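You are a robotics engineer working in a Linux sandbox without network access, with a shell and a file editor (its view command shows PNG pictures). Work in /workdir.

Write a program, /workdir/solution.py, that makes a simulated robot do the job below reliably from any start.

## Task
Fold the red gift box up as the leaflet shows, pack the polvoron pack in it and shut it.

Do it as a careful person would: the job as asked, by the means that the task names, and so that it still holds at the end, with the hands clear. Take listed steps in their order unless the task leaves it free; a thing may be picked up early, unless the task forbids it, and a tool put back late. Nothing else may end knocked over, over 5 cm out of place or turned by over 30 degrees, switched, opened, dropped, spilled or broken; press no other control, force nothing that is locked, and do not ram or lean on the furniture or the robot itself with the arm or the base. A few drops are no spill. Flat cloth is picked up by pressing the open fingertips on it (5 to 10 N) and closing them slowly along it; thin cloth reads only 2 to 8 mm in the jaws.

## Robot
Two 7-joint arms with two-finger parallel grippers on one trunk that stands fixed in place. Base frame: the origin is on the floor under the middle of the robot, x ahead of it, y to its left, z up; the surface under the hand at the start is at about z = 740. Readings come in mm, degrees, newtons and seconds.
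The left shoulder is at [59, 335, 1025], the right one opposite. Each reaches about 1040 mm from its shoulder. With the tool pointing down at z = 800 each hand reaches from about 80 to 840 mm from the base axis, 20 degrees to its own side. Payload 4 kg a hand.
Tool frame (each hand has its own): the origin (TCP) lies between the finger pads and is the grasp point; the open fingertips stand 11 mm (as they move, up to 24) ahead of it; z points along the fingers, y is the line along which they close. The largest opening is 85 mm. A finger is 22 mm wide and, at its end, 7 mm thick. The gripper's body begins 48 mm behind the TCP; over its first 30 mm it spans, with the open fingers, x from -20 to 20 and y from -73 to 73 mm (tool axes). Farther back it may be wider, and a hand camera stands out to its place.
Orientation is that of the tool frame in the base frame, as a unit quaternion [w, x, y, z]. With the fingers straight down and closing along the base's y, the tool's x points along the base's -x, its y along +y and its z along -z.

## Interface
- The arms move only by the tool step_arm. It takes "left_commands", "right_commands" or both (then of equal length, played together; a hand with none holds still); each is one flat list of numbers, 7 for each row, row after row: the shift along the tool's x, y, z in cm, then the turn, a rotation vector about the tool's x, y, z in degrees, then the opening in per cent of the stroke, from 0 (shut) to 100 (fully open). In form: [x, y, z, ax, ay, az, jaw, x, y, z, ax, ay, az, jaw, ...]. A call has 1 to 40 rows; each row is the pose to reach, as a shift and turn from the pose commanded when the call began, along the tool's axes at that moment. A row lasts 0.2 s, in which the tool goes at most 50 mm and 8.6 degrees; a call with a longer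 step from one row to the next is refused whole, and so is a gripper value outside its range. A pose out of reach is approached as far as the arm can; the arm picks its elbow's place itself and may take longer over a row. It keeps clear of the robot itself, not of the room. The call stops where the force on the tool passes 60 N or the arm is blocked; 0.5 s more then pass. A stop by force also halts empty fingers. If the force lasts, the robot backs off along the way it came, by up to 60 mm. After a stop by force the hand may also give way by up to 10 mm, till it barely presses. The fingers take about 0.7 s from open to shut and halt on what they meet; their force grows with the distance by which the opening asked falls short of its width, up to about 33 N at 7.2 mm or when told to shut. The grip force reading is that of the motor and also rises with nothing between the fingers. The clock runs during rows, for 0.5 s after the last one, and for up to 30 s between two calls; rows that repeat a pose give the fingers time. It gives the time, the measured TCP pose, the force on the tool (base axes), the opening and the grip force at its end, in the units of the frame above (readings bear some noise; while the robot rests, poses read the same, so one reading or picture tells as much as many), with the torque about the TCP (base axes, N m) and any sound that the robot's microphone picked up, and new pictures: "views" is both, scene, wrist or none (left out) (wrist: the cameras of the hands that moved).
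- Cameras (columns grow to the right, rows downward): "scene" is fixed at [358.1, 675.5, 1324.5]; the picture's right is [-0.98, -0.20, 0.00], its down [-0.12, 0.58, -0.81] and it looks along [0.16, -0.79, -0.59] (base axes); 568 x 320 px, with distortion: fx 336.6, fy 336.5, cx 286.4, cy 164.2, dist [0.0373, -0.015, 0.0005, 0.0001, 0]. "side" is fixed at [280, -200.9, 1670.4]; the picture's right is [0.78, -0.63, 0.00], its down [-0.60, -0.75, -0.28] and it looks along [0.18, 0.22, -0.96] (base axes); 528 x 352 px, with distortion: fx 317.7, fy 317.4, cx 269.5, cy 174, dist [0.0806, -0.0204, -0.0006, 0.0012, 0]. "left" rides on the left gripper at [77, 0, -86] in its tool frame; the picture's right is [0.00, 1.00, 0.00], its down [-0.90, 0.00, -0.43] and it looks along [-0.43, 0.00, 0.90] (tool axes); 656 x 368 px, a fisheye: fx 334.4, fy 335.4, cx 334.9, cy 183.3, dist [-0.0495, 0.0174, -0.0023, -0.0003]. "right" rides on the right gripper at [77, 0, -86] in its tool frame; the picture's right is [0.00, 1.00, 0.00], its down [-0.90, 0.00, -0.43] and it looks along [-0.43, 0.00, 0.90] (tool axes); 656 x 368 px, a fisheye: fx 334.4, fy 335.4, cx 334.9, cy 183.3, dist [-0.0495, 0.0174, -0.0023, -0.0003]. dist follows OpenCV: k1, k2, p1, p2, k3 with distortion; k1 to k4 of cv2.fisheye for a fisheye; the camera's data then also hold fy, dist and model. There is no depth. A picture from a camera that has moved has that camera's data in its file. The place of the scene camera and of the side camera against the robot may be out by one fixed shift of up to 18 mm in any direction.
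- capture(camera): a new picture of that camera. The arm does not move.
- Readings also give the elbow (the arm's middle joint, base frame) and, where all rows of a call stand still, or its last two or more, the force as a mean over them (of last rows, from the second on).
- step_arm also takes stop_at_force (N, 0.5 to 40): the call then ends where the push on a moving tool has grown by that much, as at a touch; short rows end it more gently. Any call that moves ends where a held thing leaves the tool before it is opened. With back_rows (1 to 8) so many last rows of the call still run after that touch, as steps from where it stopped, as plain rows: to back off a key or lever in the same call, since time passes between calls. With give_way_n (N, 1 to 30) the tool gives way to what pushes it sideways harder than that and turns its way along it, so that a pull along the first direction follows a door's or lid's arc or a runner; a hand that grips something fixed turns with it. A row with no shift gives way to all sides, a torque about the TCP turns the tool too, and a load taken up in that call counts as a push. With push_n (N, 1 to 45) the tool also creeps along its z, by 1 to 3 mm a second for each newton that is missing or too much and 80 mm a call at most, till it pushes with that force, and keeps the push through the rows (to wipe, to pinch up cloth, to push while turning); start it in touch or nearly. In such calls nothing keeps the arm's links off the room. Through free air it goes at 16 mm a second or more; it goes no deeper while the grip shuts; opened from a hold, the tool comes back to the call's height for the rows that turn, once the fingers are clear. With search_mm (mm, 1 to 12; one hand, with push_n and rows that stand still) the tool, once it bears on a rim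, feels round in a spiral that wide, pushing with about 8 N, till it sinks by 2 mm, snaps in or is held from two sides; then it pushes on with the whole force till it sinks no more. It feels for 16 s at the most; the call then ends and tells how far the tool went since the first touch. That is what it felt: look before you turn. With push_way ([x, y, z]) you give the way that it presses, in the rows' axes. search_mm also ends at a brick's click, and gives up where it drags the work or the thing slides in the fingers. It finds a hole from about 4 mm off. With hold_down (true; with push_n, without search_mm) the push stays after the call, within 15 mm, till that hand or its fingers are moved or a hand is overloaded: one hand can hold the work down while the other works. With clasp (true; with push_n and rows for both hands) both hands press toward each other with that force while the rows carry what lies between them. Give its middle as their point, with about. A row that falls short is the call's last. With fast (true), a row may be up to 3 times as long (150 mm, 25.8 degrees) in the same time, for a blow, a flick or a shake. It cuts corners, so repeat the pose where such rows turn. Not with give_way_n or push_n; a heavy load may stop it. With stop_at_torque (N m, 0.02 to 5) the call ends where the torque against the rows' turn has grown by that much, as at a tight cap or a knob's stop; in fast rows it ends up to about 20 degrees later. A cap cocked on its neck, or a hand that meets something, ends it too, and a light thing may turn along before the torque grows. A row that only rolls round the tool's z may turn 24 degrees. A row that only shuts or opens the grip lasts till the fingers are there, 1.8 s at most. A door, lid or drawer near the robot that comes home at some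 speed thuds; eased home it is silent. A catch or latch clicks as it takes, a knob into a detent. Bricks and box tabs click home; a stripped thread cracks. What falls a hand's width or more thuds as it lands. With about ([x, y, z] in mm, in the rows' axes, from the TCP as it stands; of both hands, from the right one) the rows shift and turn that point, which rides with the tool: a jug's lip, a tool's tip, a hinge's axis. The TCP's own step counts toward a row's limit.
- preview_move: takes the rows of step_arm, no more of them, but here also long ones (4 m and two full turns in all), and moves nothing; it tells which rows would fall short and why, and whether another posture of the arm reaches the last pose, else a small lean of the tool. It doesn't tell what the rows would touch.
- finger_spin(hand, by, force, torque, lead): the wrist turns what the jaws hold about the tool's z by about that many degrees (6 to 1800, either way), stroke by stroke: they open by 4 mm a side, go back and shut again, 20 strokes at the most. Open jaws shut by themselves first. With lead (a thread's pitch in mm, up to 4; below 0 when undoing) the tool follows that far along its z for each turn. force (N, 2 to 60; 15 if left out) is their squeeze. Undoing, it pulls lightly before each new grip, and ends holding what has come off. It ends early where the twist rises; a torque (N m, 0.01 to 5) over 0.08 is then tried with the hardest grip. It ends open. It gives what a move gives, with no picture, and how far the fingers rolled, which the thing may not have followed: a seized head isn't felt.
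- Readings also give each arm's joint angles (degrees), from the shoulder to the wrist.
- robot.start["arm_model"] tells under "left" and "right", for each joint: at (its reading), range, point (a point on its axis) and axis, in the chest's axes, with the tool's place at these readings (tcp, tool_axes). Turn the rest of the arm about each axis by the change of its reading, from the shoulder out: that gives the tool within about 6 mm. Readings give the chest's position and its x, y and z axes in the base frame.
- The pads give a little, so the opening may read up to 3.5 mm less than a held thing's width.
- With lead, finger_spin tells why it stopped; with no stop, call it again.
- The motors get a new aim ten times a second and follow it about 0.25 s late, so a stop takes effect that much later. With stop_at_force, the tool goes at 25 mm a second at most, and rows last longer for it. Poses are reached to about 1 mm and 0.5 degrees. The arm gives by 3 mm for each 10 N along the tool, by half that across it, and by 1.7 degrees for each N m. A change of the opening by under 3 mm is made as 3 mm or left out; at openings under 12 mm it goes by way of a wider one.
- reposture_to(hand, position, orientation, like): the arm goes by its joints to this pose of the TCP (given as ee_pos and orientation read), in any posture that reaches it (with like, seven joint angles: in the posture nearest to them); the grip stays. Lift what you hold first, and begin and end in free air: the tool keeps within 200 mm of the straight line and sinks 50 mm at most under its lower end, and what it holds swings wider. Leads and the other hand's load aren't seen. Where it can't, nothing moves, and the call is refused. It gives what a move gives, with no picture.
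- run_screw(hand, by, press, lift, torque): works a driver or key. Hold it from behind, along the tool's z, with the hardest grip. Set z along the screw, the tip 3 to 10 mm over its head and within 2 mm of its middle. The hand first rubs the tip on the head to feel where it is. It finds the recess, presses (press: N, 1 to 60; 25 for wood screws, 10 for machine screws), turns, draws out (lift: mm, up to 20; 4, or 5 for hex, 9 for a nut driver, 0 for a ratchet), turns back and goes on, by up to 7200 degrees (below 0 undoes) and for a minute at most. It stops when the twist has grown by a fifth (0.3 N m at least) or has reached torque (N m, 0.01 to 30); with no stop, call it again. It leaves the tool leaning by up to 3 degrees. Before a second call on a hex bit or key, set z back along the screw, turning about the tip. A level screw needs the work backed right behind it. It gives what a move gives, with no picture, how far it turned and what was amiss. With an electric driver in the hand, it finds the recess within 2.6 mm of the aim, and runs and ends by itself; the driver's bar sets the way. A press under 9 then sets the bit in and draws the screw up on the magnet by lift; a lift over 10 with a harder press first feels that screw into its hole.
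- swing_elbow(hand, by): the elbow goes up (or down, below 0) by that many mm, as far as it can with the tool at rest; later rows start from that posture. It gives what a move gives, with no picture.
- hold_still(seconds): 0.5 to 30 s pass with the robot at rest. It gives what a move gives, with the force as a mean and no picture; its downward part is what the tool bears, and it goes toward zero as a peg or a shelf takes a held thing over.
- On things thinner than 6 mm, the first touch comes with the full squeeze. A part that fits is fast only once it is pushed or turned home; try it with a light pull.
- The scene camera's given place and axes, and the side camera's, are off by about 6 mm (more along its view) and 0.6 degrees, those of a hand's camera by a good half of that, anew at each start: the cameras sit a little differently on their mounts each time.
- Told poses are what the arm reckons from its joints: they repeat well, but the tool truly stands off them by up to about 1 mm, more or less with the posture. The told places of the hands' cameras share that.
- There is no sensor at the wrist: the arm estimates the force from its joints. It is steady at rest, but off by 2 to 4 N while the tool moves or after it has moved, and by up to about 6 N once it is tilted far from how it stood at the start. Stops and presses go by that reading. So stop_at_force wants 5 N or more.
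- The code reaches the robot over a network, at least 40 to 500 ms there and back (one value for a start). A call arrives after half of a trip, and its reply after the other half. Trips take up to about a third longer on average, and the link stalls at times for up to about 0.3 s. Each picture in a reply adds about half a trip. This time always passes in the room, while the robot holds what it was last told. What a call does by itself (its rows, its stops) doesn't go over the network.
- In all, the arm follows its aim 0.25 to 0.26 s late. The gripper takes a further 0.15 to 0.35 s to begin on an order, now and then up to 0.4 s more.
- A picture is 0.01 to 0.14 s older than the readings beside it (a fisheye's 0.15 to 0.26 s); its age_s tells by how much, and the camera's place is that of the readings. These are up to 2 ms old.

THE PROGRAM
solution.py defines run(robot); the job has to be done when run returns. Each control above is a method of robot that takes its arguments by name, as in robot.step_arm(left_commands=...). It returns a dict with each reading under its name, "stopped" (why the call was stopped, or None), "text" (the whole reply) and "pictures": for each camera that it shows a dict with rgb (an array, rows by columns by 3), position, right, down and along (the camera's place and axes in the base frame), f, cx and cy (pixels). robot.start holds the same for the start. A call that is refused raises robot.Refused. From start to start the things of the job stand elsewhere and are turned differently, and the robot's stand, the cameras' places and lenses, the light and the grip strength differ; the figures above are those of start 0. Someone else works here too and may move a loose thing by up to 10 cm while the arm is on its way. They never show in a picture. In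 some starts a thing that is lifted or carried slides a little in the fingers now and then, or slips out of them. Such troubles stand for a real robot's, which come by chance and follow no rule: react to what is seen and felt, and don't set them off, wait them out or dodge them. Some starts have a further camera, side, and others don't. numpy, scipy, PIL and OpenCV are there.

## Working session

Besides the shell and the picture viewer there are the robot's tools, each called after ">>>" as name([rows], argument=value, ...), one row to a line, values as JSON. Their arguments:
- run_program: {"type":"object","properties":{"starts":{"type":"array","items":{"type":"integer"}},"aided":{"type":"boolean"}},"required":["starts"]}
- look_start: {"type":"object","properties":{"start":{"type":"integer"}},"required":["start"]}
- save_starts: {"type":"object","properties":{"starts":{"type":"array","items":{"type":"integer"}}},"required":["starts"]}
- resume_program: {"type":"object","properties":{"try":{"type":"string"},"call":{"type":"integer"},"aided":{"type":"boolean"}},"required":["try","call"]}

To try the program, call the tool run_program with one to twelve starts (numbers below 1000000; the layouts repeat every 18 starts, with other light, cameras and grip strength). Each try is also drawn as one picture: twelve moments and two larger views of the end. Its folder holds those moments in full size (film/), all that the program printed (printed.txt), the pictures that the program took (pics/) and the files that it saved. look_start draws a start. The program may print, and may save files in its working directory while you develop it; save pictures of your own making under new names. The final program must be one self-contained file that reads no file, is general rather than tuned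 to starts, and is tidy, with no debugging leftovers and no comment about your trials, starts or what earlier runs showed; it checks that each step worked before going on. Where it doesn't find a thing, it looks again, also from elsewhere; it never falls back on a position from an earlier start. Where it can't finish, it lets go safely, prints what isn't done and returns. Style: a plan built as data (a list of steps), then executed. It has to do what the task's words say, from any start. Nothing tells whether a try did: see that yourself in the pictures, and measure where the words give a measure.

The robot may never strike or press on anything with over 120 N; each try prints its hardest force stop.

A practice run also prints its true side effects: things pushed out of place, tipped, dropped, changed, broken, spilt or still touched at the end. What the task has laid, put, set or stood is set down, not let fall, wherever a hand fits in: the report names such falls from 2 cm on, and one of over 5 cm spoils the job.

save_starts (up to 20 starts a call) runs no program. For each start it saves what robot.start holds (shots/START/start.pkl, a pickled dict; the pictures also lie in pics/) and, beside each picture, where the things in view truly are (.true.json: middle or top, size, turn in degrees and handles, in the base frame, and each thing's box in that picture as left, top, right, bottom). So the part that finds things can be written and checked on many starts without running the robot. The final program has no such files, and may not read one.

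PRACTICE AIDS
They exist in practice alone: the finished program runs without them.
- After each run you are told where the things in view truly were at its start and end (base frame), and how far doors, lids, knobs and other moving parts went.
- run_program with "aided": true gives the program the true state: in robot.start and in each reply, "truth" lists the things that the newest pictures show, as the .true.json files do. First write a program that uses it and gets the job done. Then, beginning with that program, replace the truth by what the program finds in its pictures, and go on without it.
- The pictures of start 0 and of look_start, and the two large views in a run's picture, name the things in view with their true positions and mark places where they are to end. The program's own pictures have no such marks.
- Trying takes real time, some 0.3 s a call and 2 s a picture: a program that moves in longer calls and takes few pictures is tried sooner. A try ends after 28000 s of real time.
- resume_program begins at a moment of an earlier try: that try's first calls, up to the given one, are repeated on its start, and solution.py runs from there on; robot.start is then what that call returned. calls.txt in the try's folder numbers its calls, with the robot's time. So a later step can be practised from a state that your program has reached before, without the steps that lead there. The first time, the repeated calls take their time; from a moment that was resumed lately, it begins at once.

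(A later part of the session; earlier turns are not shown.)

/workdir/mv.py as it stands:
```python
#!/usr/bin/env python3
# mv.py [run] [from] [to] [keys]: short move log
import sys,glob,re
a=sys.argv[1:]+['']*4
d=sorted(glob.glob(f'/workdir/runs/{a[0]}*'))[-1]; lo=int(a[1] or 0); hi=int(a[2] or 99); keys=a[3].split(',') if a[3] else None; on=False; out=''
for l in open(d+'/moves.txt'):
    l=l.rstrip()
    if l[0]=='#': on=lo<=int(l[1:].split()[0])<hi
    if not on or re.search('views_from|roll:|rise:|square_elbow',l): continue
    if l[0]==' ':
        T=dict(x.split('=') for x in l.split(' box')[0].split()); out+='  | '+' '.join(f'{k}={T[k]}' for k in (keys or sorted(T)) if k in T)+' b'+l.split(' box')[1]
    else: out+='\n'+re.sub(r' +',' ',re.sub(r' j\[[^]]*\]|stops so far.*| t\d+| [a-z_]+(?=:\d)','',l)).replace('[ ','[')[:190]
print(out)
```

```bash
cd /workdir && ./mv.py 057 18 20 li,tu,ba | cut -c1-150 | tail -n +12
```

```text
369:1199 L[0.1 29.6 69.8] F[1 1 -1] w69.3 g0 R[-22.5 -56. 179. ] F[2 3 -1] w85.3 g0  | li=44 tu=5 ba=92 b 414 128 -87 0
371:1201 R[-8.4 -91.8 143.7] F[0 2 0] w0.0 g22  | li=44 tu=5 ba=92 b 414 128 -87 0
373:1202 R[-9. -53.6 61.7] F[2 0 -2] w0.0 g22  | li=46 tu=106 ba=92 b 417 129 -85 0
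375:691 L[-0.1 29.2 68.9] F[0 1 0] w85.3 g0
376:691 L[0.5 79.4 116.6] F[0 0 -2] w85.3 g0
377:691 R[-8. -53.2 61.8] F[2 2 -1] w19.9 g0
378:691 R[31.8 -53.1 119. ] F[2 4 -2] w19.9 g0
399:633 R[4.2 28.5 229.7] F[12 -6 0] w55.2 g0
400:1149 R[-14.6 73.2 151.9] F[25 -4 20] w60.9 g0  | li=25 tu=61 ba=91 b 426 134 -79 0
402:1150 R[-16.4 69.3 149.8] F[24 -5 22] w0.0 g24  | li=25 tu=61 ba=91 b 426 134 -79 0
404:691 L[-18.6 84.7 181.1] F[-22 7 -23] w81.9 g0
405:691 L[-18.7 84.9 181.4] F[-21 7 -23] w81.9 g0 left hand out of reach, approached as far as the arm can: row 1 (row 1: joint 6 at its end (1 is at 
406:691 L[-18.7 86.8 183.1] F[-21 6 -25] w81.9 g0 left hand out of reach, approached as far as the arm can: row 1 (row 1: joint 6 at its end (1 is at 
407:691 L[-18.8 87. 183.2] F[-22 7 -26] w81.9 g0 left hand out of reach, approached as far as the arm can: row 1 (row 1: joint 6 at its end (1 is at t
408:691 L[-19. 86.8 183.6] F[-20 7 -26] w81.9 g0 left hand out of reach, approached as far as the arm can: row 1 (row 1: joint 6 at its end (1 is at t
409:691 L[-19.1 87.4 184. ] F[-22 7 -27] w82.3 g0 left hand out of reach, approached as far as the arm can: row 1 (row 1: joint 6 at its end (1 is at 
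410:691 L[-19. 87.4 184.2] F[-21 6 -28] w82.3 g0 left hand out of reach, approached as far as the arm can: row 1 (row 1: joint 6 at its end (1 is at t
411:691 L[-19.5 87.3 184.6] F[-21 7 -28] w82.3 g0 left hand out of reach, approached as far as the arm can: row 1 (row 1: joint 6 at its end (1 is at 
412:691 L[-19.3 87.4 184.7] F[-21 7 -28] w82.3 g0 left hand out of reach, approached as far as the arm can: row 1 (row 1: joint 6 at its end (1 is at 
413:691 L[-19.3 87.9 185.1] F[-21 7 -29] w82.3 g0 left hand out of reach, approached as far as the arm can: row 1 (row 1: joint 6 at its end (1 is at 
414:691 L[-19.4 87.7 184.6] F[-21 7 -28] w82.3 g0 left hand out of reach, approached as far as the arm can: row 1 (row 1: joint 6 at its end (1 is at 
415:691 L[-19.4 88. 185.1] F[-21 8 -28] w82.3 g0 left hand out of reach, approached as far as the arm can: row 1 (row 1: joint 6 at its end (1 is at t
416:691 L[-19.5 88. 185.3] F[-21 7 -28] w82.3 g0 left hand out of reach, approached as far as the arm can: row 1 (row 1: joint 6 at its end (1 is at t
417:691 L[-19.3 87.8 184.9] F[-22 8 -28] w82.3 g0 left hand out of reach, approached as far as the arm can: row 1 (row 1: joint 6 at its end (1 is at 
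418:691 L[-19.5 87.8 185.1] F[-22 8 -28] w82.3 g0 left hand out of reach, approached as far as the arm can: row 1 (row 1: joint 6 at its end (1 is at 
419:691 L[-19.4 90.3 186. ] F[0 3 -1] w83.2 g0 stopped in row 2 (left hand): the arm was blocked (hand on the other arm); the commanded pose is now th
420:691 R[-17.8 69.7 154.8] F[2 -2 1] w20.4 g2 
421:691 R[5.7 80.5 219.3] F[0 2 -2] w19.9 g0 
430:631 L[-320.1 58.8 259.3] F[0 -2 -2] w0.0 g22 
432:633 R[-24.2 -48.2 70.5] F[1 0 1] w25.6 g0 
433:815 R[-24.2 -49.9 28.7] F[0 1 1] w25.6 g0 
434:816 R[-24.3 -49.9 28.3] F[1 1 1] w0.0 g21 
435:817 R[-33.2 -64.5 28.6] F[0 3 1] w0.0 g22 
436:819 R[-23.8 -49.4 28.8] F[0 3 1] w22.1 g0 
437:820 R[-24.2 -47.7 75.8] F[0 1 0] w22.1 g0 
444:631 L[-329.7 -31.7 259.2] F[2 0 -3] w0.0 g22 
447:633 R[-25.1 -52.5 71. ] F[0 1 3] w26.0 g0 
448:815 R[-25.2 -51.3 29. ] F[0 2 1] w26.0 g0 
449:816 R[-25. -51.1 29.6] F[0 2 1] w0.0 g22 
450:817 R[-30.1 -121.9 28.9] F[0 2 1] w0.0 g21 
451:819 R[-25.2 -51.7 28.9] F[1 2 1] w22.1 g0 
452:820 R[-25.7 -51.9 76.2] F[1 0 0] w22.1 g0 
459:631 L[-326.7 -112.7 258.6] F[1 0 -1] w0.0 g22 
462:633 R[-25. -54.1 71. ] F[1 0 1] w26.0 g0 
463:815 R[-25. -52.3 28.8] F[0 1 1] w26.0 g0 
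464:816 R[-24.8 -52.2 28.6] F[0 1 1] w0.0 g22 
465:817 R[-20.5 -175.8 29. ] F[2 3 0] w0.0 g22 
466:819 R[-24.8 -52.2 28.6] F[3 2 0] w22.1 g0 
467:820 R[-24.6 -53.5 75.8] F[0 2 0] w22.1 g0 
474:631 L[-314.9 -181.2 258.7] F[2 -1 0] w0.0 g22 
477:633 R[-25.3 -54.8 70.9] F[2 1 1] w26.0 g0 
478:815 R[-24.5 -53. 29. ] F[0 0 2] w26.0 g0 
479:816 R[-24.7 -52.8 29.4] F[0 1 2] w0.0 g22 
480:817 R[-4.1 -213.2 29.3] F[-1 3 1] w0.0 g22 
481:819 R[-25.3 -52.3 29.1] F[0 3 1] w22.1 g0 
482:820 R[-25.3 -54.5 76.3] F[1 2 0] w22.1 g0 
489:631 L[-301.5 -235.8 259.2] F[0 0 -1] w0.0 g22 
492:633 R[-24.6 -54.6 70.8] F[0 -1 3] w26.0 g0 
493:815 R[-24.8 -53. 28.7] F[0 2 2] w26.0 g0 
494:816 R[-24.7 -52.9 28.8] F[0 2 1] w0.0 g22 
495:817 R[10.4 -244.6 28.8] F[2 1 1] w0.0 g22 
496:819 R[-24.7 -52.6 28.4] F[2 1 1] w22.1 g0 
497:820 R[-25.4 -54.8 75.9] F[1 1 0] w22.1 g0 
```

```bash
cd /workdir && grep -E "^(37[5-9]|38[0-9]|39[0-9]|40[0-4]) " runs/057_start27/moves.txt | sed -E 's/ +/ /g; s/out of reach, approached as far as the arm can/OOR/g' | cut -c1-270; grep -vE "^  ! 4(0[5-9]|1[0-9]|2[0-4])" runs/057_start27/dev.txt | sed -n 5,22p | cut -c1-200
```

```text
375 t908 withdraw:691 L[-0.1 29.2 68.9] F[0 1 0] w85.3 g0 j[ 8 68 -21 57 0 100 63] 
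376 t910 withdraw:691 L[ 0.5 79.4 116.6] F[ 0 0 -2] w85.3 g0 j[ 10 71 -21 38 0 116 63] 
377 t912 withdraw:691 R[ -8. -53.2 61.8] F[ 2 2 -1] w19.9 g0 j[ 10 51 -50 112 58 11 89] 
378 t915 withdraw:691 R[ 31.8 -53.1 119. ] F[ 2 4 -2] w19.9 g0 j[ -4 49 -65 114 52 21 95] 
379 t916 rise:604 L[ 0.3 81.2 135.6] F[ 2 0 -1] w85.3 g0 j[ 11 69 -17 37 -3 117 64] R[ 32.5 -52.9 146.5] F[ 0 3 -2] w19.9 g0 j[ -6 48 -70 112 49 26 97] left hand OOR: row 1 (row 1: joint 6 at its end (1 is at the shoulder); short by 9.0 mm and 1.0 degrees)
380 t917 rise:604 L[ -0.2 82.1 143. ] F[ 1 -2 -3] w85.3 g0 j[ 11 68 -17 37 -3 118 63] R[ 32. -52.7 159.6] F[ 1 3 -2] w19.9 g0 j[ -7 48 -72 112 48 28 98] left hand OOR: row 1 (row 1: joint 6 at its end (1 is at the shoulder); short by 12.0 mm and 1.0 degrees)
381 t918 rise:604 L[ 0. 81.7 146.3] F[ 0 -2 -3] w85.3 g0 j[ 10 68 -20 38 -1 117 62] R[ 32.3 -53.5 174. ] F[ 2 3 -2] w19.9 g0 j[ -8 47 -75 111 46 30 99] left hand OOR: row 1 (row 1: joint 6 at its end (1 is at the shoulder); short by 26.0 mm and 1.0 degrees)
382 t920 rise:604 L[ -0.4 82.4 151.6] F[ 0 -2 -1] w85.3 g0 j[ 10 68 -20 37 -2 118 62] R[ 32.5 -53. 187.3] F[ 1 3 -3] w19.9 g0 j[ -9 47 -77 109 44 33 100] left hand OOR: row 1 (row 1: joint 6 at its end (1 is at the shoulder); short by 22.0 mm and 1.0 degrees)
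383 t921 rise:604 L[ -0.6 82.5 156.2] F[ 0 0 -3] w85.3 g0 j[ 10 67 -20 38 -2 117 62] R[ 32.2 -53.4 194.1] F[ 1 3 -2] w19.9 g0 j[-10 46 -78 109 44 34 100] left hand OOR: row 1 (row 1: joint 6 at its end (1 is at the shoulder); short by 19.0 mm and 1.0 degrees)
384 t922 rise:604 L[ -0.7 82.5 158.8] F[ 0 0 -1] w85.3 g0 j[ 9 67 -23 38 0 117 61] R[ 32.2 -53.2 197.1] F[ 1 3 -2] w19.9 g0 j[-10 46 -78 109 44 34 100] left hand OOR: row 1 (row 1: joint 6 at its end (1 is at the shoulder); short by 19.0 mm and 1.0 degrees)
385 t923 rise:604 L[ -0.6 81.4 161.1] F[ 1 -1 -2] w85.3 g0 j[ 9 67 -23 38 0 118 61] R[ 32.4 -53.4 199.1] F[ 2 3 -2] w19.9 g0 j[-10 46 -78 108 43 35 100] left hand OOR: row 1 (row 1: joint 6 at its end (1 is at the shoulder); short by 18.0 mm and 1.0 degrees)
386 t924 rise:604 L[ -0.5 81.2 163.9] F[ 1 -1 -2] w85.3 g0 j[ 9 67 -23 38 0 118 61] R[ 32.4 -53.3 200. ] F[ 2 3 -2] w19.9 g0 j[-10 46 -79 108 43 35 100] left hand OOR: row 1 (row 1: joint 6 at its end (1 is at the shoulder); short by 17.0 mm and 1.0 degrees)
387 t926 rise:604 L[ -0.4 80.5 165.9] F[ 1 0 -2] w85.3 g0 j[ 9 66 -23 39 0 117 61] R[ 32.3 -53.3 200. ] F[ 2 3 -2] w19.9 g0 j[-10 46 -79 108 43 35 100] left hand OOR: row 1 (row 1: joint 6 at its end (1 is at the shoulder); short by 16.0 mm and 1.0 degrees)
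388 t927 rise:604 L[ -0.2 80.6 167.1] F[ 1 0 -3] w85.3 g0 j[ 9 66 -23 39 0 117 61] R[ 32.2 -53.2 201. ] F[ 2 3 -2] w19.9 g0 j[-10 46 -79 108 43 35 100] left hand OOR: row 1 (row 1: joint 6 at its end (1 is at the shoulder); short by 33.0 mm and 3.0 degrees)
389 t928 rise:604 L[ -1.4 80.6 173. ] F[ 2 -1 -3] w85.3 g0 j[ 7 66 -30 39 4 118 58] R[ 32.1 -53.3 214.8] F[ 2 2 -2] w19.9 g0 j[-11 46 -81 107 42 37 101] left hand OOR: row 1 (row 1: joint 6 at its end (1 is at the shoulder); short by 25.0 mm and 1.0 degrees)
390 t929 rise:604 L[ -0.6 81.6 177.6] F[ 1 -1 -2] w85.3 g0 j[ 7 66 -30 39 4 118 58] R[ 32.2 -52.9 221.2] F[ 1 3 -2] w19.9 g0 j[-11 45 -82 106 41 38 101] left hand OOR: row 1 (row 1: joint 6 at its end (1 is at the shoulder); short by 23.0 mm and 1.0 degrees)
391 t931 rise:604 L[ -1.1 82.2 183.3] F[ 1 -1 -2] w85.3 g0 j[ 7 65 -30 39 4 117 58] R[ 32.1 -53.1 224.3] F[ 1 3 -2] w19.9 g0 j[-11 45 -82 106 41 39 101] left hand OOR: row 1 (row 1: joint 6 at its end (1 is at the shoulder); short by 20.0 mm and 1.0 degrees)
392 t932 rise:604 L[ -0.6 81.3 185.2] F[ 1 -1 -3] w85.3 g0 j[ 7 64 -27 40 2 117 59] R[ 32. -53.3 225.9] F[ 1 3 -2] w19.9 g0 j[-11 45 -82 106 41 39 101] left hand OOR: row 1 (row 1: joint 6 at its end (1 is at the shoulder); short by 20.0 mm and 1.0 degrees)
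393 t933 rise:604 L[ -0.9 81.3 187.6] F[ 1 0 -2] w85.3 g0 j[ 7 64 -27 39 2 118 59] R[ 32.1 -53.3 227. ] F[ 2 3 -2] w19.9 g0 j[-11 45 -82 106 41 39 101] left hand OOR: row 1 (row 1: joint 6 at its end (1 is at the shoulder); short by 19.0 mm and 1.0 degrees)
394 t934 rise:604 L[ -0.7 80.4 190.3] F[ 2 0 -2] w85.3 g0 j[ 7 64 -27 39 2 118 58] R[ 32.1 -53.6 227.9] F[ 2 3 -2] w19.9 g0 j[-11 45 -82 106 40 39 101] left hand OOR: row 1 (row 1: joint 6 at its end (1 is at the shoulder); short by 18.0 mm and 1.0 degrees)
395 t936 rise:604 L[ -0.7 80.6 192. ] F[ 0 0 -2] w85.3 g0 j[ 8 64 -27 39 2 118 58] R[ 32.2 -53.4 227.9] F[ 2 3 -2] w19.9 g0 j[-11 45 -82 106 40 39 101] left hand OOR: row 1 (row 1: joint 6 at its end (1 is at the shoulder); short by 17.0 mm and 1.0 degrees)
396 t937 rise:604 L[ -1.2 79.4 194.9] F[ 0 -1 -2] w85.3 g0 j[ 7 63 -27 40 1 117 58] R[ 32.2 -53.4 227.9] F[ 2 3 -2] w19.9 g0 j[-11 45 -82 106 40 39 101] left hand OOR: row 1 (row 1: joint 6 at its end (1 is at the shoulder); short by 16.0 mm and 1.0 degrees)
397 t938 rise:604 L[ -1.3 79.3 195.9] F[ 0 -1 -2] w85.3 g0 j[ 7 63 -27 40 1 117 58] R[ 32.2 -53.5 227.9] F[ 2 3 -2] w19.9 g0 j[-11 45 -82 106 40 39 101] left hand OOR: row 1 (row 1: joint 6 at its end (1 is at the shoulder); short by 32.0 mm and 2.0 degrees)
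398 t940 roll:611 R[ 31.7 -53.2 227.7] F[ 2 4 -2] w19.9 g0 j[ -5 32 -62 106 7 32 40] 
399 t942 approach:633 R[ 4.2 28.5 229.7] F[12 -6 0] w55.2 g0 j[ 24 40 -39 71 16 66 33] 
400 t945 take_lid:1149 R[-14.6 73.2 151.9] F[25 -4 20] w60.9 g0 j[ 21 53 -40 62 13 65 40] 
402 t948 take_lid:1150 R[-16.4 69.3 149.8] F[24 -5 22] w0.0 g24 j[ 21 53 -40 62 13 65 40] 
404 t951 withdraw:691 L[-18.6 84.7 181.1] F[-22 7 -23] w81.9 g0 j[ 5 64 -28 42 3 116 60] 
#18 tuck the lid in n349 t853
  ! 367 t890 shut_lid:1199 R[-22.  -38.  151.3] F[ 2  3 -1] w85.3 g0 j[ 75  32   2 113  83  30 -48] stopped in row 2 (left hand): the held thing left the tool; the commanded pose is now the  
Trouble while trying to tuck the lid in: test
  ! 379 t916 rise:604 L[  0.3  81.2 135.6] F[ 2  0 -1] w85.3 g0 j[ 11  69 -17  37  -3 117  64] R[ 32.5 -52.9 146.5] F[ 0  3 -2] w19.9 g0 j[ -6  48 -70 112  49  26  97]  left hand out of reach, approac
  ! 380 t917 rise:604 L[ -0.2  82.1 143. ] F[ 1 -2 -3] w85.3 g0 j[ 11  68 -17  37  -3 118  63] R[ 32.  -52.7 159.6] F[ 1  3 -2] w19.9 g0 j[ -7  48 -72 112  48  28  98]  left hand out of reach, approac
  ! 381 t918 rise:604 L[  0.   81.7 146.3] F[ 0 -2 -3] w85.3 g0 j[ 10  68 -20  38  -1 117  62] R[ 32.3 -53.5 174. ] F[ 2  3 -2] w19.9 g0 j[ -8  47 -75 111  46  30  99]  left hand out of reach, approac
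  ! 382 t920 rise:604 L[ -0.4  82.4 151.6] F[ 0 -2 -1] w85.3 g0 j[ 10  68 -20  37  -2 118  62] R[ 32.5 -53.  187.3] F[ 1  3 -3] w19.9 g0 j[ -9  47 -77 109  44  33 100]  left hand out of reach, approac
  ! 383 t921 rise:604 L[ -0.6  82.5 156.2] F[ 0  0 -3] w85.3 g0 j[ 10  67 -20  38  -2 117  62] R[ 32.2 -53.4 194.1] F[ 1  3 -2] w19.9 g0 j[-10  46 -78 109  44  34 100]  left hand out of reach, approac
  ! 384 t922 rise:604 L[ -0.7  82.5 158.8] F[ 0  0 -1] w85.3 g0 j[  9  67 -23  38   0 117  61] R[ 32.2 -53.2 197.1] F[ 1  3 -2] w19.9 g0 j[-10  46 -78 109  44  34 100]  left hand out of reach, approac
  ! 385 t923 rise:604 L[ -0.6  81.4 161.1] F[ 1 -1 -2] w85.3 g0 j[  9  67 -23  38   0 118  61] R[ 32.4 -53.4 199.1] F[ 2  3 -2] w19.9 g0 j[-10  46 -78 108  43  35 100]  left hand out of reach, approac
  ! 386 t924 rise:604 L[ -0.5  81.2 163.9] F[ 1 -1 -2] w85.3 g0 j[  9  67 -23  38   0 118  61] R[ 32.4 -53.3 200. ] F[ 2  3 -2] w19.9 g0 j[-10  46 -79 108  43  35 100]  left hand out of reach, approac
  ! 387 t926 rise:604 L[ -0.4  80.5 165.9] F[ 1  0 -2] w85.3 g0 j[  9  66 -23  39   0 117  61] R[ 32.3 -53.3 200. ] F[ 2  3 -2] w19.9 g0 j[-10  46 -79 108  43  35 100]  left hand out of reach, approac
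  ! 388 t927 rise:604 L[ -0.2  80.6 167.1] F[ 1  0 -3] w85.3 g0 j[  9  66 -23  39   0 117  61] R[ 32.2 -53.2 201. ] F[ 2  3 -2] w19.9 g0 j[-10  46 -79 108  43  35 100]  left hand out of reach, approac
  ! 389 t928 rise:604 L[ -1.4  80.6 173. ] F[ 2 -1 -3] w85.3 g0 j[  7  66 -30  39   4 118  58] R[ 32.1 -53.3 214.8] F[ 2  2 -2] w19.9 g0 j[-11  46 -81 107  42  37 101]  left hand out of reach, approac
  ! 390 t929 rise:604 L[ -0.6  81.6 177.6] F[ 1 -1 -2] w85.3 g0 j[  7  66 -30  39   4 118  58] R[ 32.2 -52.9 221.2] F[ 1  3 -2] w19.9 g0 j[-11  45 -82 106  41  38 101]  left hand out of reach, approac
  ! 391 t931 rise:604 L[ -1.1  82.2 183.3] F[ 1 -1 -2] w85.3 g0 j[  7  65 -30  39   4 117  58] R[ 32.1 -53.1 224.3] F[ 1  3 -2] w19.9 g0 j[-11  45 -82 106  41  39 101]  left hand out of reach, approac
  ! 392 t932 rise:604 L[ -0.6  81.3 185.2] F[ 1 -1 -3] w85.3 g0 j[  7  64 -27  40   2 117  59] R[ 32.  -53.3 225.9] F[ 1  3 -2] w19.9 g0 j[-11  45 -82 106  41  39 101]  left hand out of reach, approac
  ! 393 t933 rise:604 L[ -0.9  81.3 187.6] F[ 1  0 -2] w85.3 g0 j[  7  64 -27  39   2 118  59] R[ 32.1 -53.3 227. ] F[ 2  3 -2] w19.9 g0 j[-11  45 -82 106  41  39 101]  left hand out of reach, approac
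```

```bash
cd /workdir && ls && wc -l src/*.py
```

```text
data1.py
dev.py
dry.py
dry2.py
e1.py
e10.py
e11.py
e12.py
e13.py
e14.py
e15.py
e16.py
e17.py
e18.py
e2.py
e3.py
e4.py
e5.py
e6.py
e7.py
e8.py
e9.py
ev.py
iou.py
kit.py
kit_works.py
lib.py
lk.py
mk.py
mk.sh
mv.py
p.py
p_works.py
pics
rl.py
runs
sec.py
sheet.py
shots
solution.py
src
src_ctx6
start0
t1.py
t2.py
t3.py
t4.py
t5.py
tail.py
tl.py
v
vt.py
  244 src/a_motion.py
   93 src/b_model.py
  219 src/c_sight.py
  139 src/d_job.py
  526 src/e_steps.py
   93 src/f_plan.py
 1314 total
```

```bash
cd /workdir && cat src/a_motion.py src/d_job.py
```

```text
"""Fold the red gift box, put the polvoron pack in it and shut it.

Lengths are in mm and angles in degrees. The box frame has its origin on the table under the
middle of the box's floor, X along the box, Y toward the lid and Z up. The wrist cameras fit a
jointed model of the card to the pictures; every step of PLAN is checked against that fit.
"""
from contextlib import suppress
from functools import partial, reduce
from typing import Callable, NamedTuple

import cv2
import numpy as np
from scipy.spatial.transform import Rotation

HANDS = ("left", "right")
EX, EY, EZ = np.eye(3)


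class Trouble(Exception):
    """A step can't go on as planned."""


def sin(a):
    return np.sin(np.radians(a))


def cos(a):
    return np.cos(np.radians(a))


def wrap(a, middle=0.0):
    return (a - middle + 180) % 360 - 180 + middle


def turn(axis, a):
    return Rotation.from_rotvec(np.asarray(axis, float) * a, degrees=True).as_matrix()


def level(a):
    """Unit vector in the X-Y plane."""
    return np.array([cos(a), sin(a), 0.0])


def upright(a):
    """Unit vector in the Y-Z plane, in which the lid swings."""
    return np.array([0.0, cos(a), sin(a)])


# ---------------------------------------------------------------- hands and motion

ROLL_MIDDLE = {"left": -48.0, "right": 48.0}   # camera azimuth at the middle of the wrist's travel


def tip_ahead(opening):
    """How far the fingertips stand ahead of the TCP."""
    swing = 37.0 - (85.0 - opening) / 2
    return 11.0 + np.sqrt(57.4 ** 2 - swing ** 2) - np.sqrt(57.4 ** 2 - 37.0 ** 2)


def tool_axes(azimuth, lean_x, lean_y):
    """Tool axes of a hand that points down, its camera toward azimuth, and is then leaned."""
    return turn((-lean_y, lean_x, 0), 1) @ turn(EZ, azimuth) @ np.diag([1.0, -1.0, -1.0])


def tool_angles(axes):
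    """The inverse of tool_axes."""
    up = -axes[:, 2]
    lean = np.degrees(np.arccos(np.clip(up[2], -1, 1))) * up[:2] / (np.hypot(*up[:2]) + 1e-12)
    x = turn((-lean[1], lean[0], 0), -1) @ axes[:, 0]
    return np.degrees(np.arctan2(x[1], x[0])), lean[0], lean[1]


class Tip(NamedTuple):
    """A hand's pose: the point `spot` (tool x, y) of the plane of its fingertips lies at `at`."""
    at: tuple
    azimuth: float
    lean: float = 0.0
    toward: float = 0.0
    opening: float = 0.0
    spot: tuple = (0.0, 0.0)

    @classmethod
    def along(cls, at, body, camera, opening=0.0):
        """The pose whose body lies in the direction `body` and its camera toward `camera`."""
        z = -body / np.linalg.norm(body)
        x = camera - z * (z @ camera)
        x = x / np.linalg.norm(x)
        azimuth, lean_x, lean_y = tool_angles(np.c_[x, np.cross(z, x), z])
        toward = np.degrees(np.arctan2(lean_y, lean_x))
        return cls(at, azimuth, np.hypot(lean_x, lean_y), toward, opening)

    @property
    def axes(self):
        return tool_axes(self.azimuth, *(self.lean * level(self.toward)[:2]))

    def moved(self, *shift):
        return self._replace(at=np.add(self.at, shift))

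    def opened(self, opening):
        return self._replace(opening=opening)

    def touching(self, push, gap=0.0):
        """Shut fingers set back so that their corner meets a card through `at`, facing `push`."""
        x, y, _ = self.axes.T
        corner = 11 * x * np.clip(3 * x @ push, -1, 1) + 7 * y * np.clip(3 * y @ push, -1, 1)
        return self.moved(*(-corner - push * (CARD / 2 + gap)))

    def above(self, height):
        return self.moved(0, 0, max(0.0, height - self.at[2]))


class Frame(NamedTuple):
    """A place on the table: its origin in the base frame and its turn about the vertical."""
    origin: np.ndarray
    yaw: float

    def state(self, hand, tip):
        """Fingertip place, azimuth, leans and opening of a Tip in this frame, in base terms."""
        angles = (wrap(tip.azimuth + self.yaw, ROLL_MIDDLE[hand]),
                  *(tip.lean * level(tip.toward + self.yaw)[:2]))
        at = self.origin + turn(EZ, self.yaw) @ tip.at - tool_axes(*angles)[:, :2] @ tip.spot
        return np.r_[at, angles, tip.opening]


class Arms:
    """Moves both hands through waypoints and keeps track of what they were last told."""

    def __init__(self, robot):
        self.robot = robot
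        self.reading = robot.start
        self.sounds = []
        self.state = {}
        for hand in HANDS:
            self.state[hand] = self.measured(hand, np.clip(self.reading[hand + "_width"], 0, 85))

    def measured(self, hand, opening):
        w, *xyz = self.reading[hand + "_orientation"]
        axes = Rotation.from_quat([*xyz, w]).as_matrix()
        azimuth, *lean = tool_angles(axes)
        near = self.state[hand][3] if hand in self.state else ROLL_MIDDLE[hand]
        at = self.reading[hand + "_ee_pos"] + axes[:, 2] * tip_ahead(opening)
        return np.r_[at, wrap(azimuth, near), lean, opening]

    def width(self, hand):
        return self.reading[hand + "_width"]

    def grip(self, hand):
        return self.reading[hand + "_grasp_force"]

    def heard(self, noise):
        return any(noise in sound for sound in self.sounds)

    @staticmethod
    def _tcp(state):
        axes = tool_axes(*state[3:6])
        return state[:3] - axes[:, 2] * tip_ahead(state[6]), axes

    def _commands(self, hand, rows):
        start, start_axes = self._tcp(self.state[hand])
        numbers = []
        for row in rows:
            at, axes = self._tcp(row)
            numbers += [*(start_axes.T @ (at - start) / 10),
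                        *Rotation.from_matrix(start_axes.T @ axes).as_rotvec(degrees=True),
                        np.clip(row[6] / 0.85, 0, 100)]
        return [float(n) for n in numbers]

    def _rows(self, ways, step, swing, hold):
        """Cuts the waypoints into rows, both hands reaching their n-th waypoint together."""
        rows = {hand: [self.state[hand]] for hand in ways}
        for i in range(max(len(way) for way in ways.values())):
            legs = {hand: way[min(i, len(way) - 1)] - rows[hand][-1] for hand, way in ways.items()}
            need = max(max(np.linalg.norm(d[:3]) / step, (abs(d[3]) + np.hypot(d[4], d[5])) / swing,
                           abs(d[6]) / 20) for d in legs.values())
            count = max(1, int(np.ceil(need - 1e-6)))
            for hand, leg in legs.items():
                rows[hand] += [rows[hand][-1] + leg * k / count for k in range(1, count + 1)]
        return {hand: way[1:] + way[-1:] * hold for hand, way in rows.items()}

    def follow(self, ways, step=35.0, swing=7.5, hold=1, carrying=False, **options):
        """Runs through the states in `ways`; `step` and `swing` are the most that a row moves."""
        rows = self._rows(ways, step, swing, hold)
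        ends = {**self.state, **{hand: way[-1] for hand, way in rows.items()}}
        for _ in range(60):
            if not any(rows.values()):
                return
            batch = {hand: way[:40] for hand, way in rows.items()}
            stopped, short = self._play(batch, options)
            done = self._nearest_row(batch) + 1 if stopped or short else len(next(iter(batch.values())))
            self.state.update({hand: way[done - 1] for hand, way in batch.items()})
            aims = dict(self.state)
            self.state.update({hand: self.measured(hand, aims[hand][6]) for hand in (HANDS if stopped else short)})
            if any(np.linalg.norm(self.state[hand][:3] - aims[hand][:3]) > 30 for hand in short):
                raise Trouble("a hand can't reach that far")
            if stopped and "stop_at_force" in options:
                return
            # Card that slides between open jaws is told as a thing that has left the tool.
            if stopped and (carrying or "left the tool" not in stopped):
                raise Trouble(stopped)
            rows = {hand: way[done:] for hand, way in rows.items()}
            if stopped:
                rows = {hand: rows.get(hand) or [ends[hand]] for hand in HANDS}
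            if (stopped or short) and any(rows.values()):
                rows = self._rows(rows, step, swing, 0)
        raise Trouble("the arms keep stopping")

    def _play(self, batch, options):
        """One call of step_arm. Returns why it stopped, and the hands that fell short."""
        commands = {hand + "_commands": self._commands(hand, way) for hand, way in batch.items()}
        try:
            self.reading = self.robot.step_arm(**commands, **options)
        except self.robot.Refused as refusal:
            raise Trouble(f"a move was refused: {refusal}") from refusal
        text = self.reading["text"]
        self.sounds += [line for line in text.split("\n") if "heard" in line]
        return self.reading["stopped"], [hand for hand in batch if f"{hand} hand out of reach" in text]

    def settle(self):
        """In free air a hand stands where it was told to, so a difference is left over from a stop."""
        for hand, state in self.state.items():
            actual = self.measured(hand, state[6])
            if np.abs(actual - state).max() > 2:
                self.state[hand] = actual

    def reposture(self, hand, state, joints):
        """Goes to a state in the posture nearest to the joint angles."""
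        at, axes = self._tcp(state)
        *xyz, w = Rotation.from_matrix(axes).as_quat().tolist()
        try:
            self.reading = self.robot.reposture_to(hand=hand, position=at.tolist(), orientation=[w, *xyz],
                                                   like=list(joints))
        except self.robot.Refused as refusal:
            raise Trouble(f"a change of posture was refused: {refusal}") from refusal
        self.state[hand] = state
        if self.reading["stopped"]:
            self.state = {hand: self.measured(hand, self.state[hand][6]) for hand in HANDS}
            raise Trouble(self.reading["stopped"])

    def _nearest_row(self, batch):
        miss = sum(np.abs(np.array(way) - self.measured(hand, np.clip(self.width(hand), 0, 85))).sum(1)
                   for hand, way in batch.items())
        return int(np.argmin(miss))


# ---------------------------------------------------------------- what the robot knows

TABLE = 740.0
POSE = {"x": 20.0, "y": 20.0, "yaw": 5.0}   # how far the box may shift unnoticed during a step
RESTS = {"left": (420, 460), "right": (420, -260)}   # where a hand is out of the other's way
POSTURES = {"left": (-22, 21, -42, 92, 15, 73, -25),    # six joint angles, and the camera's
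            "right": (5, 33, -48, 76, 25, 82, 55)}      # azimuth when the seventh is zero


class Job:
    """The arms, and what has been seen of the box and the pack."""

    def __init__(self, robot):
        self.robot, self.arms = robot, Arms(robot)
        self.known = {**dict.fromkeys([*POSE, *FOLDS, *SEATS], 0.0), "z": TABLE}
        self.loose = {**SEATS, "z": 8.0}   # values that each fit still has to find
        self.pack = None
        self.attempt = 0

    def __getitem__(self, name):
        return self.known[name]

    def frame(self, x, y, yaw=0.0):
        return Frame(np.array([x, y, self["z"]]), yaw)

    @property
    def box(self):
        return self.frame(self["x"], self["y"], self["yaw"])

    @property
    def headroom(self):
        """A height at which fingertips pass over everything."""
        return max(80.0, rims(self.known)[0][:, 2].max() - self["z"] + 35)

    def together(self, ways, frame=None, **options):
        frame = frame or self.box
        self.arms.follow({hand: [frame.state(hand, tip) for tip in tips] for hand, tips in ways.items()},
                         **options)

    def move(self, hand, *tips, **options):
        self.together({hand: tips}, **options)

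    def rise(self, hands=HANDS):
        top = self["z"] + self.headroom
        ways = {hand: [np.r_[state[:2], top, state[3:]]]
                for hand, state in self.arms.state.items() if hand in hands and state[2] < top - 1}
        if ways:
            self.arms.follow(ways, hold=0)

    def roll(self, goals):
        """Turns the wrists on the spot to the azimuths of the goal states."""
        ways = {hand: [np.r_[self.arms.state[hand][:3], goal[3], self.arms.state[hand][4:]]]
                for hand, goal in goals.items() if abs(goal[3] - self.arms.state[hand][3]) > 30}
        if ways:
            self.arms.follow(ways, swing=20, hold=0)

    def square_elbow(self, hand, state):
        """Takes the arm to a state with its elbow up and a little out, clear of the other arm."""
        *posture, heading = POSTURES[hand]
        posture = [*posture, SIDES[hand] * (state[3] - heading)]
        swung = abs(self.arms.reading[hand + "_joint angles"][2] - posture[2]) > 20
        if swung or np.abs(state - self.arms.state[hand]).max() > 1:
            self.arms.reposture(hand, state, posture)

    def ready(self, tips, frame=None):
        """Turns the hands at their lookouts as the tips need them."""
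        self.roll({hand: (frame or self.box).state(hand, tip) for hand, tip in tips.items()})
        for hand in tips:
            self.square_elbow(hand, self.arms.state[hand])

    def approach(self, tips, frame=None):
        """From the lookouts over everything, and then down, to the tips."""
        for hand, state in self.arms.state.items():
            if hand not in tips and state[2] > self["z"] + 240:
                self.arms.follow({hand: [np.r_[RESTS[hand], state[2:]]]}, hold=0)
        self.ready(tips, frame)
        self.together({hand: [tip.above(self.headroom), tip] for hand, tip in tips.items()}, frame)

    def capture(self, hands=HANDS):
        return [View(hand, self.robot.capture(camera=hand)["pictures"][hand]) for hand in hands]

    def views_from(self, x, y, azimuth, height=260, apart=150):
        """Pictures from two lookouts on either side of a place."""
        self.rise()
        goals = {hand: self.frame(x, y).state(hand, Tip((0, -side * apart, height), azimuth))
                 for hand, side in SIDES.items()}
        self.arms.follow({hand: [np.r_[goal[:3], self.arms.state[hand][3], goal[4:]]]
                          for hand, goal in goals.items()}, hold=0)
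        self.roll(goals)
        self.arms.follow({hand: [goal] for hand, goal in goals.items()}, hold=1)
        self.arms.settle()
        return self.capture()

    def look(self, *outcomes):
        """Finds the box anew; `outcomes` are fold angles that the last step may have left."""
        facing = abs(wrap(self["yaw"], -90) + 90) < 45 and self["front"] > 45
        shutting = any(outcome.get("lid", 0) > 45 for outcome in outcomes)   # best seen from behind
        x, y = np.clip(self["x"], 360, 440), np.clip(self["y"], 0, 150)
        lookouts = [(x + 60, y + 30, 0), (x - 10, y, 180)]
        views = []
        for lookout in lookouts[::-1] if facing and not shutting else lookouts:
            views += self.views_from(*lookout)
            if self.locate(views, outcomes):
                return views
        raise Trouble("the box can't be made out")

    def locate(self, views, outcomes=(), reach=(150, 150)):
        """Fits the box to the views, searching within `reach` if it isn't where it was."""
        guesses = [{**self.known, **outcome} for outcome in (*outcomes, {})]
        changing = {name: 20.0 for outcome in outcomes for name in outcome}
        spread = {**POSE, **dict.fromkeys(FOLDS, 1.5), **changing, **self.loose}
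        best = explain(views, guesses, spread, changing)
        if not best.is_good:
            guesses = [relocated(views, guess, reach) for guess in guesses]
            best = explain(views, guesses, spread, changing)
        if not best.is_good and not self.loose:
            best = explain(views, guesses, {**spread, **dict.fromkeys(FOLDS, 10.0), **changing}, FOLDS)
        if best.is_good:
            self.known = best.values
        return best.is_good

    def spot_pack(self, views, centre, reach):
        match = search(views, self.known, pack_print(), centre, reach, 12)
        self.pack = match.frame if match.quality > 0.5 else None
        return self.pack is not None

    def withdraw(self):
        """Opens the jaws a little and draws the hands back along their fingers, then up."""
        for hand, state in self.arms.state.items():
            if state[2] < self["z"] + self.headroom:
                loose = np.r_[state[:6], min(85, max(state[6], self.arms.width(hand)) + 20)]
                back = loose - np.r_[70 * tool_axes(*state[3:6])[:, 2], 0, 0, 0, 0]
                for way in (loose, back):
                    with suppress(Trouble):
                        self.arms.follow({hand: [way]}, step=15, hold=2)
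        with suppress(Trouble):
            self.rise()
```

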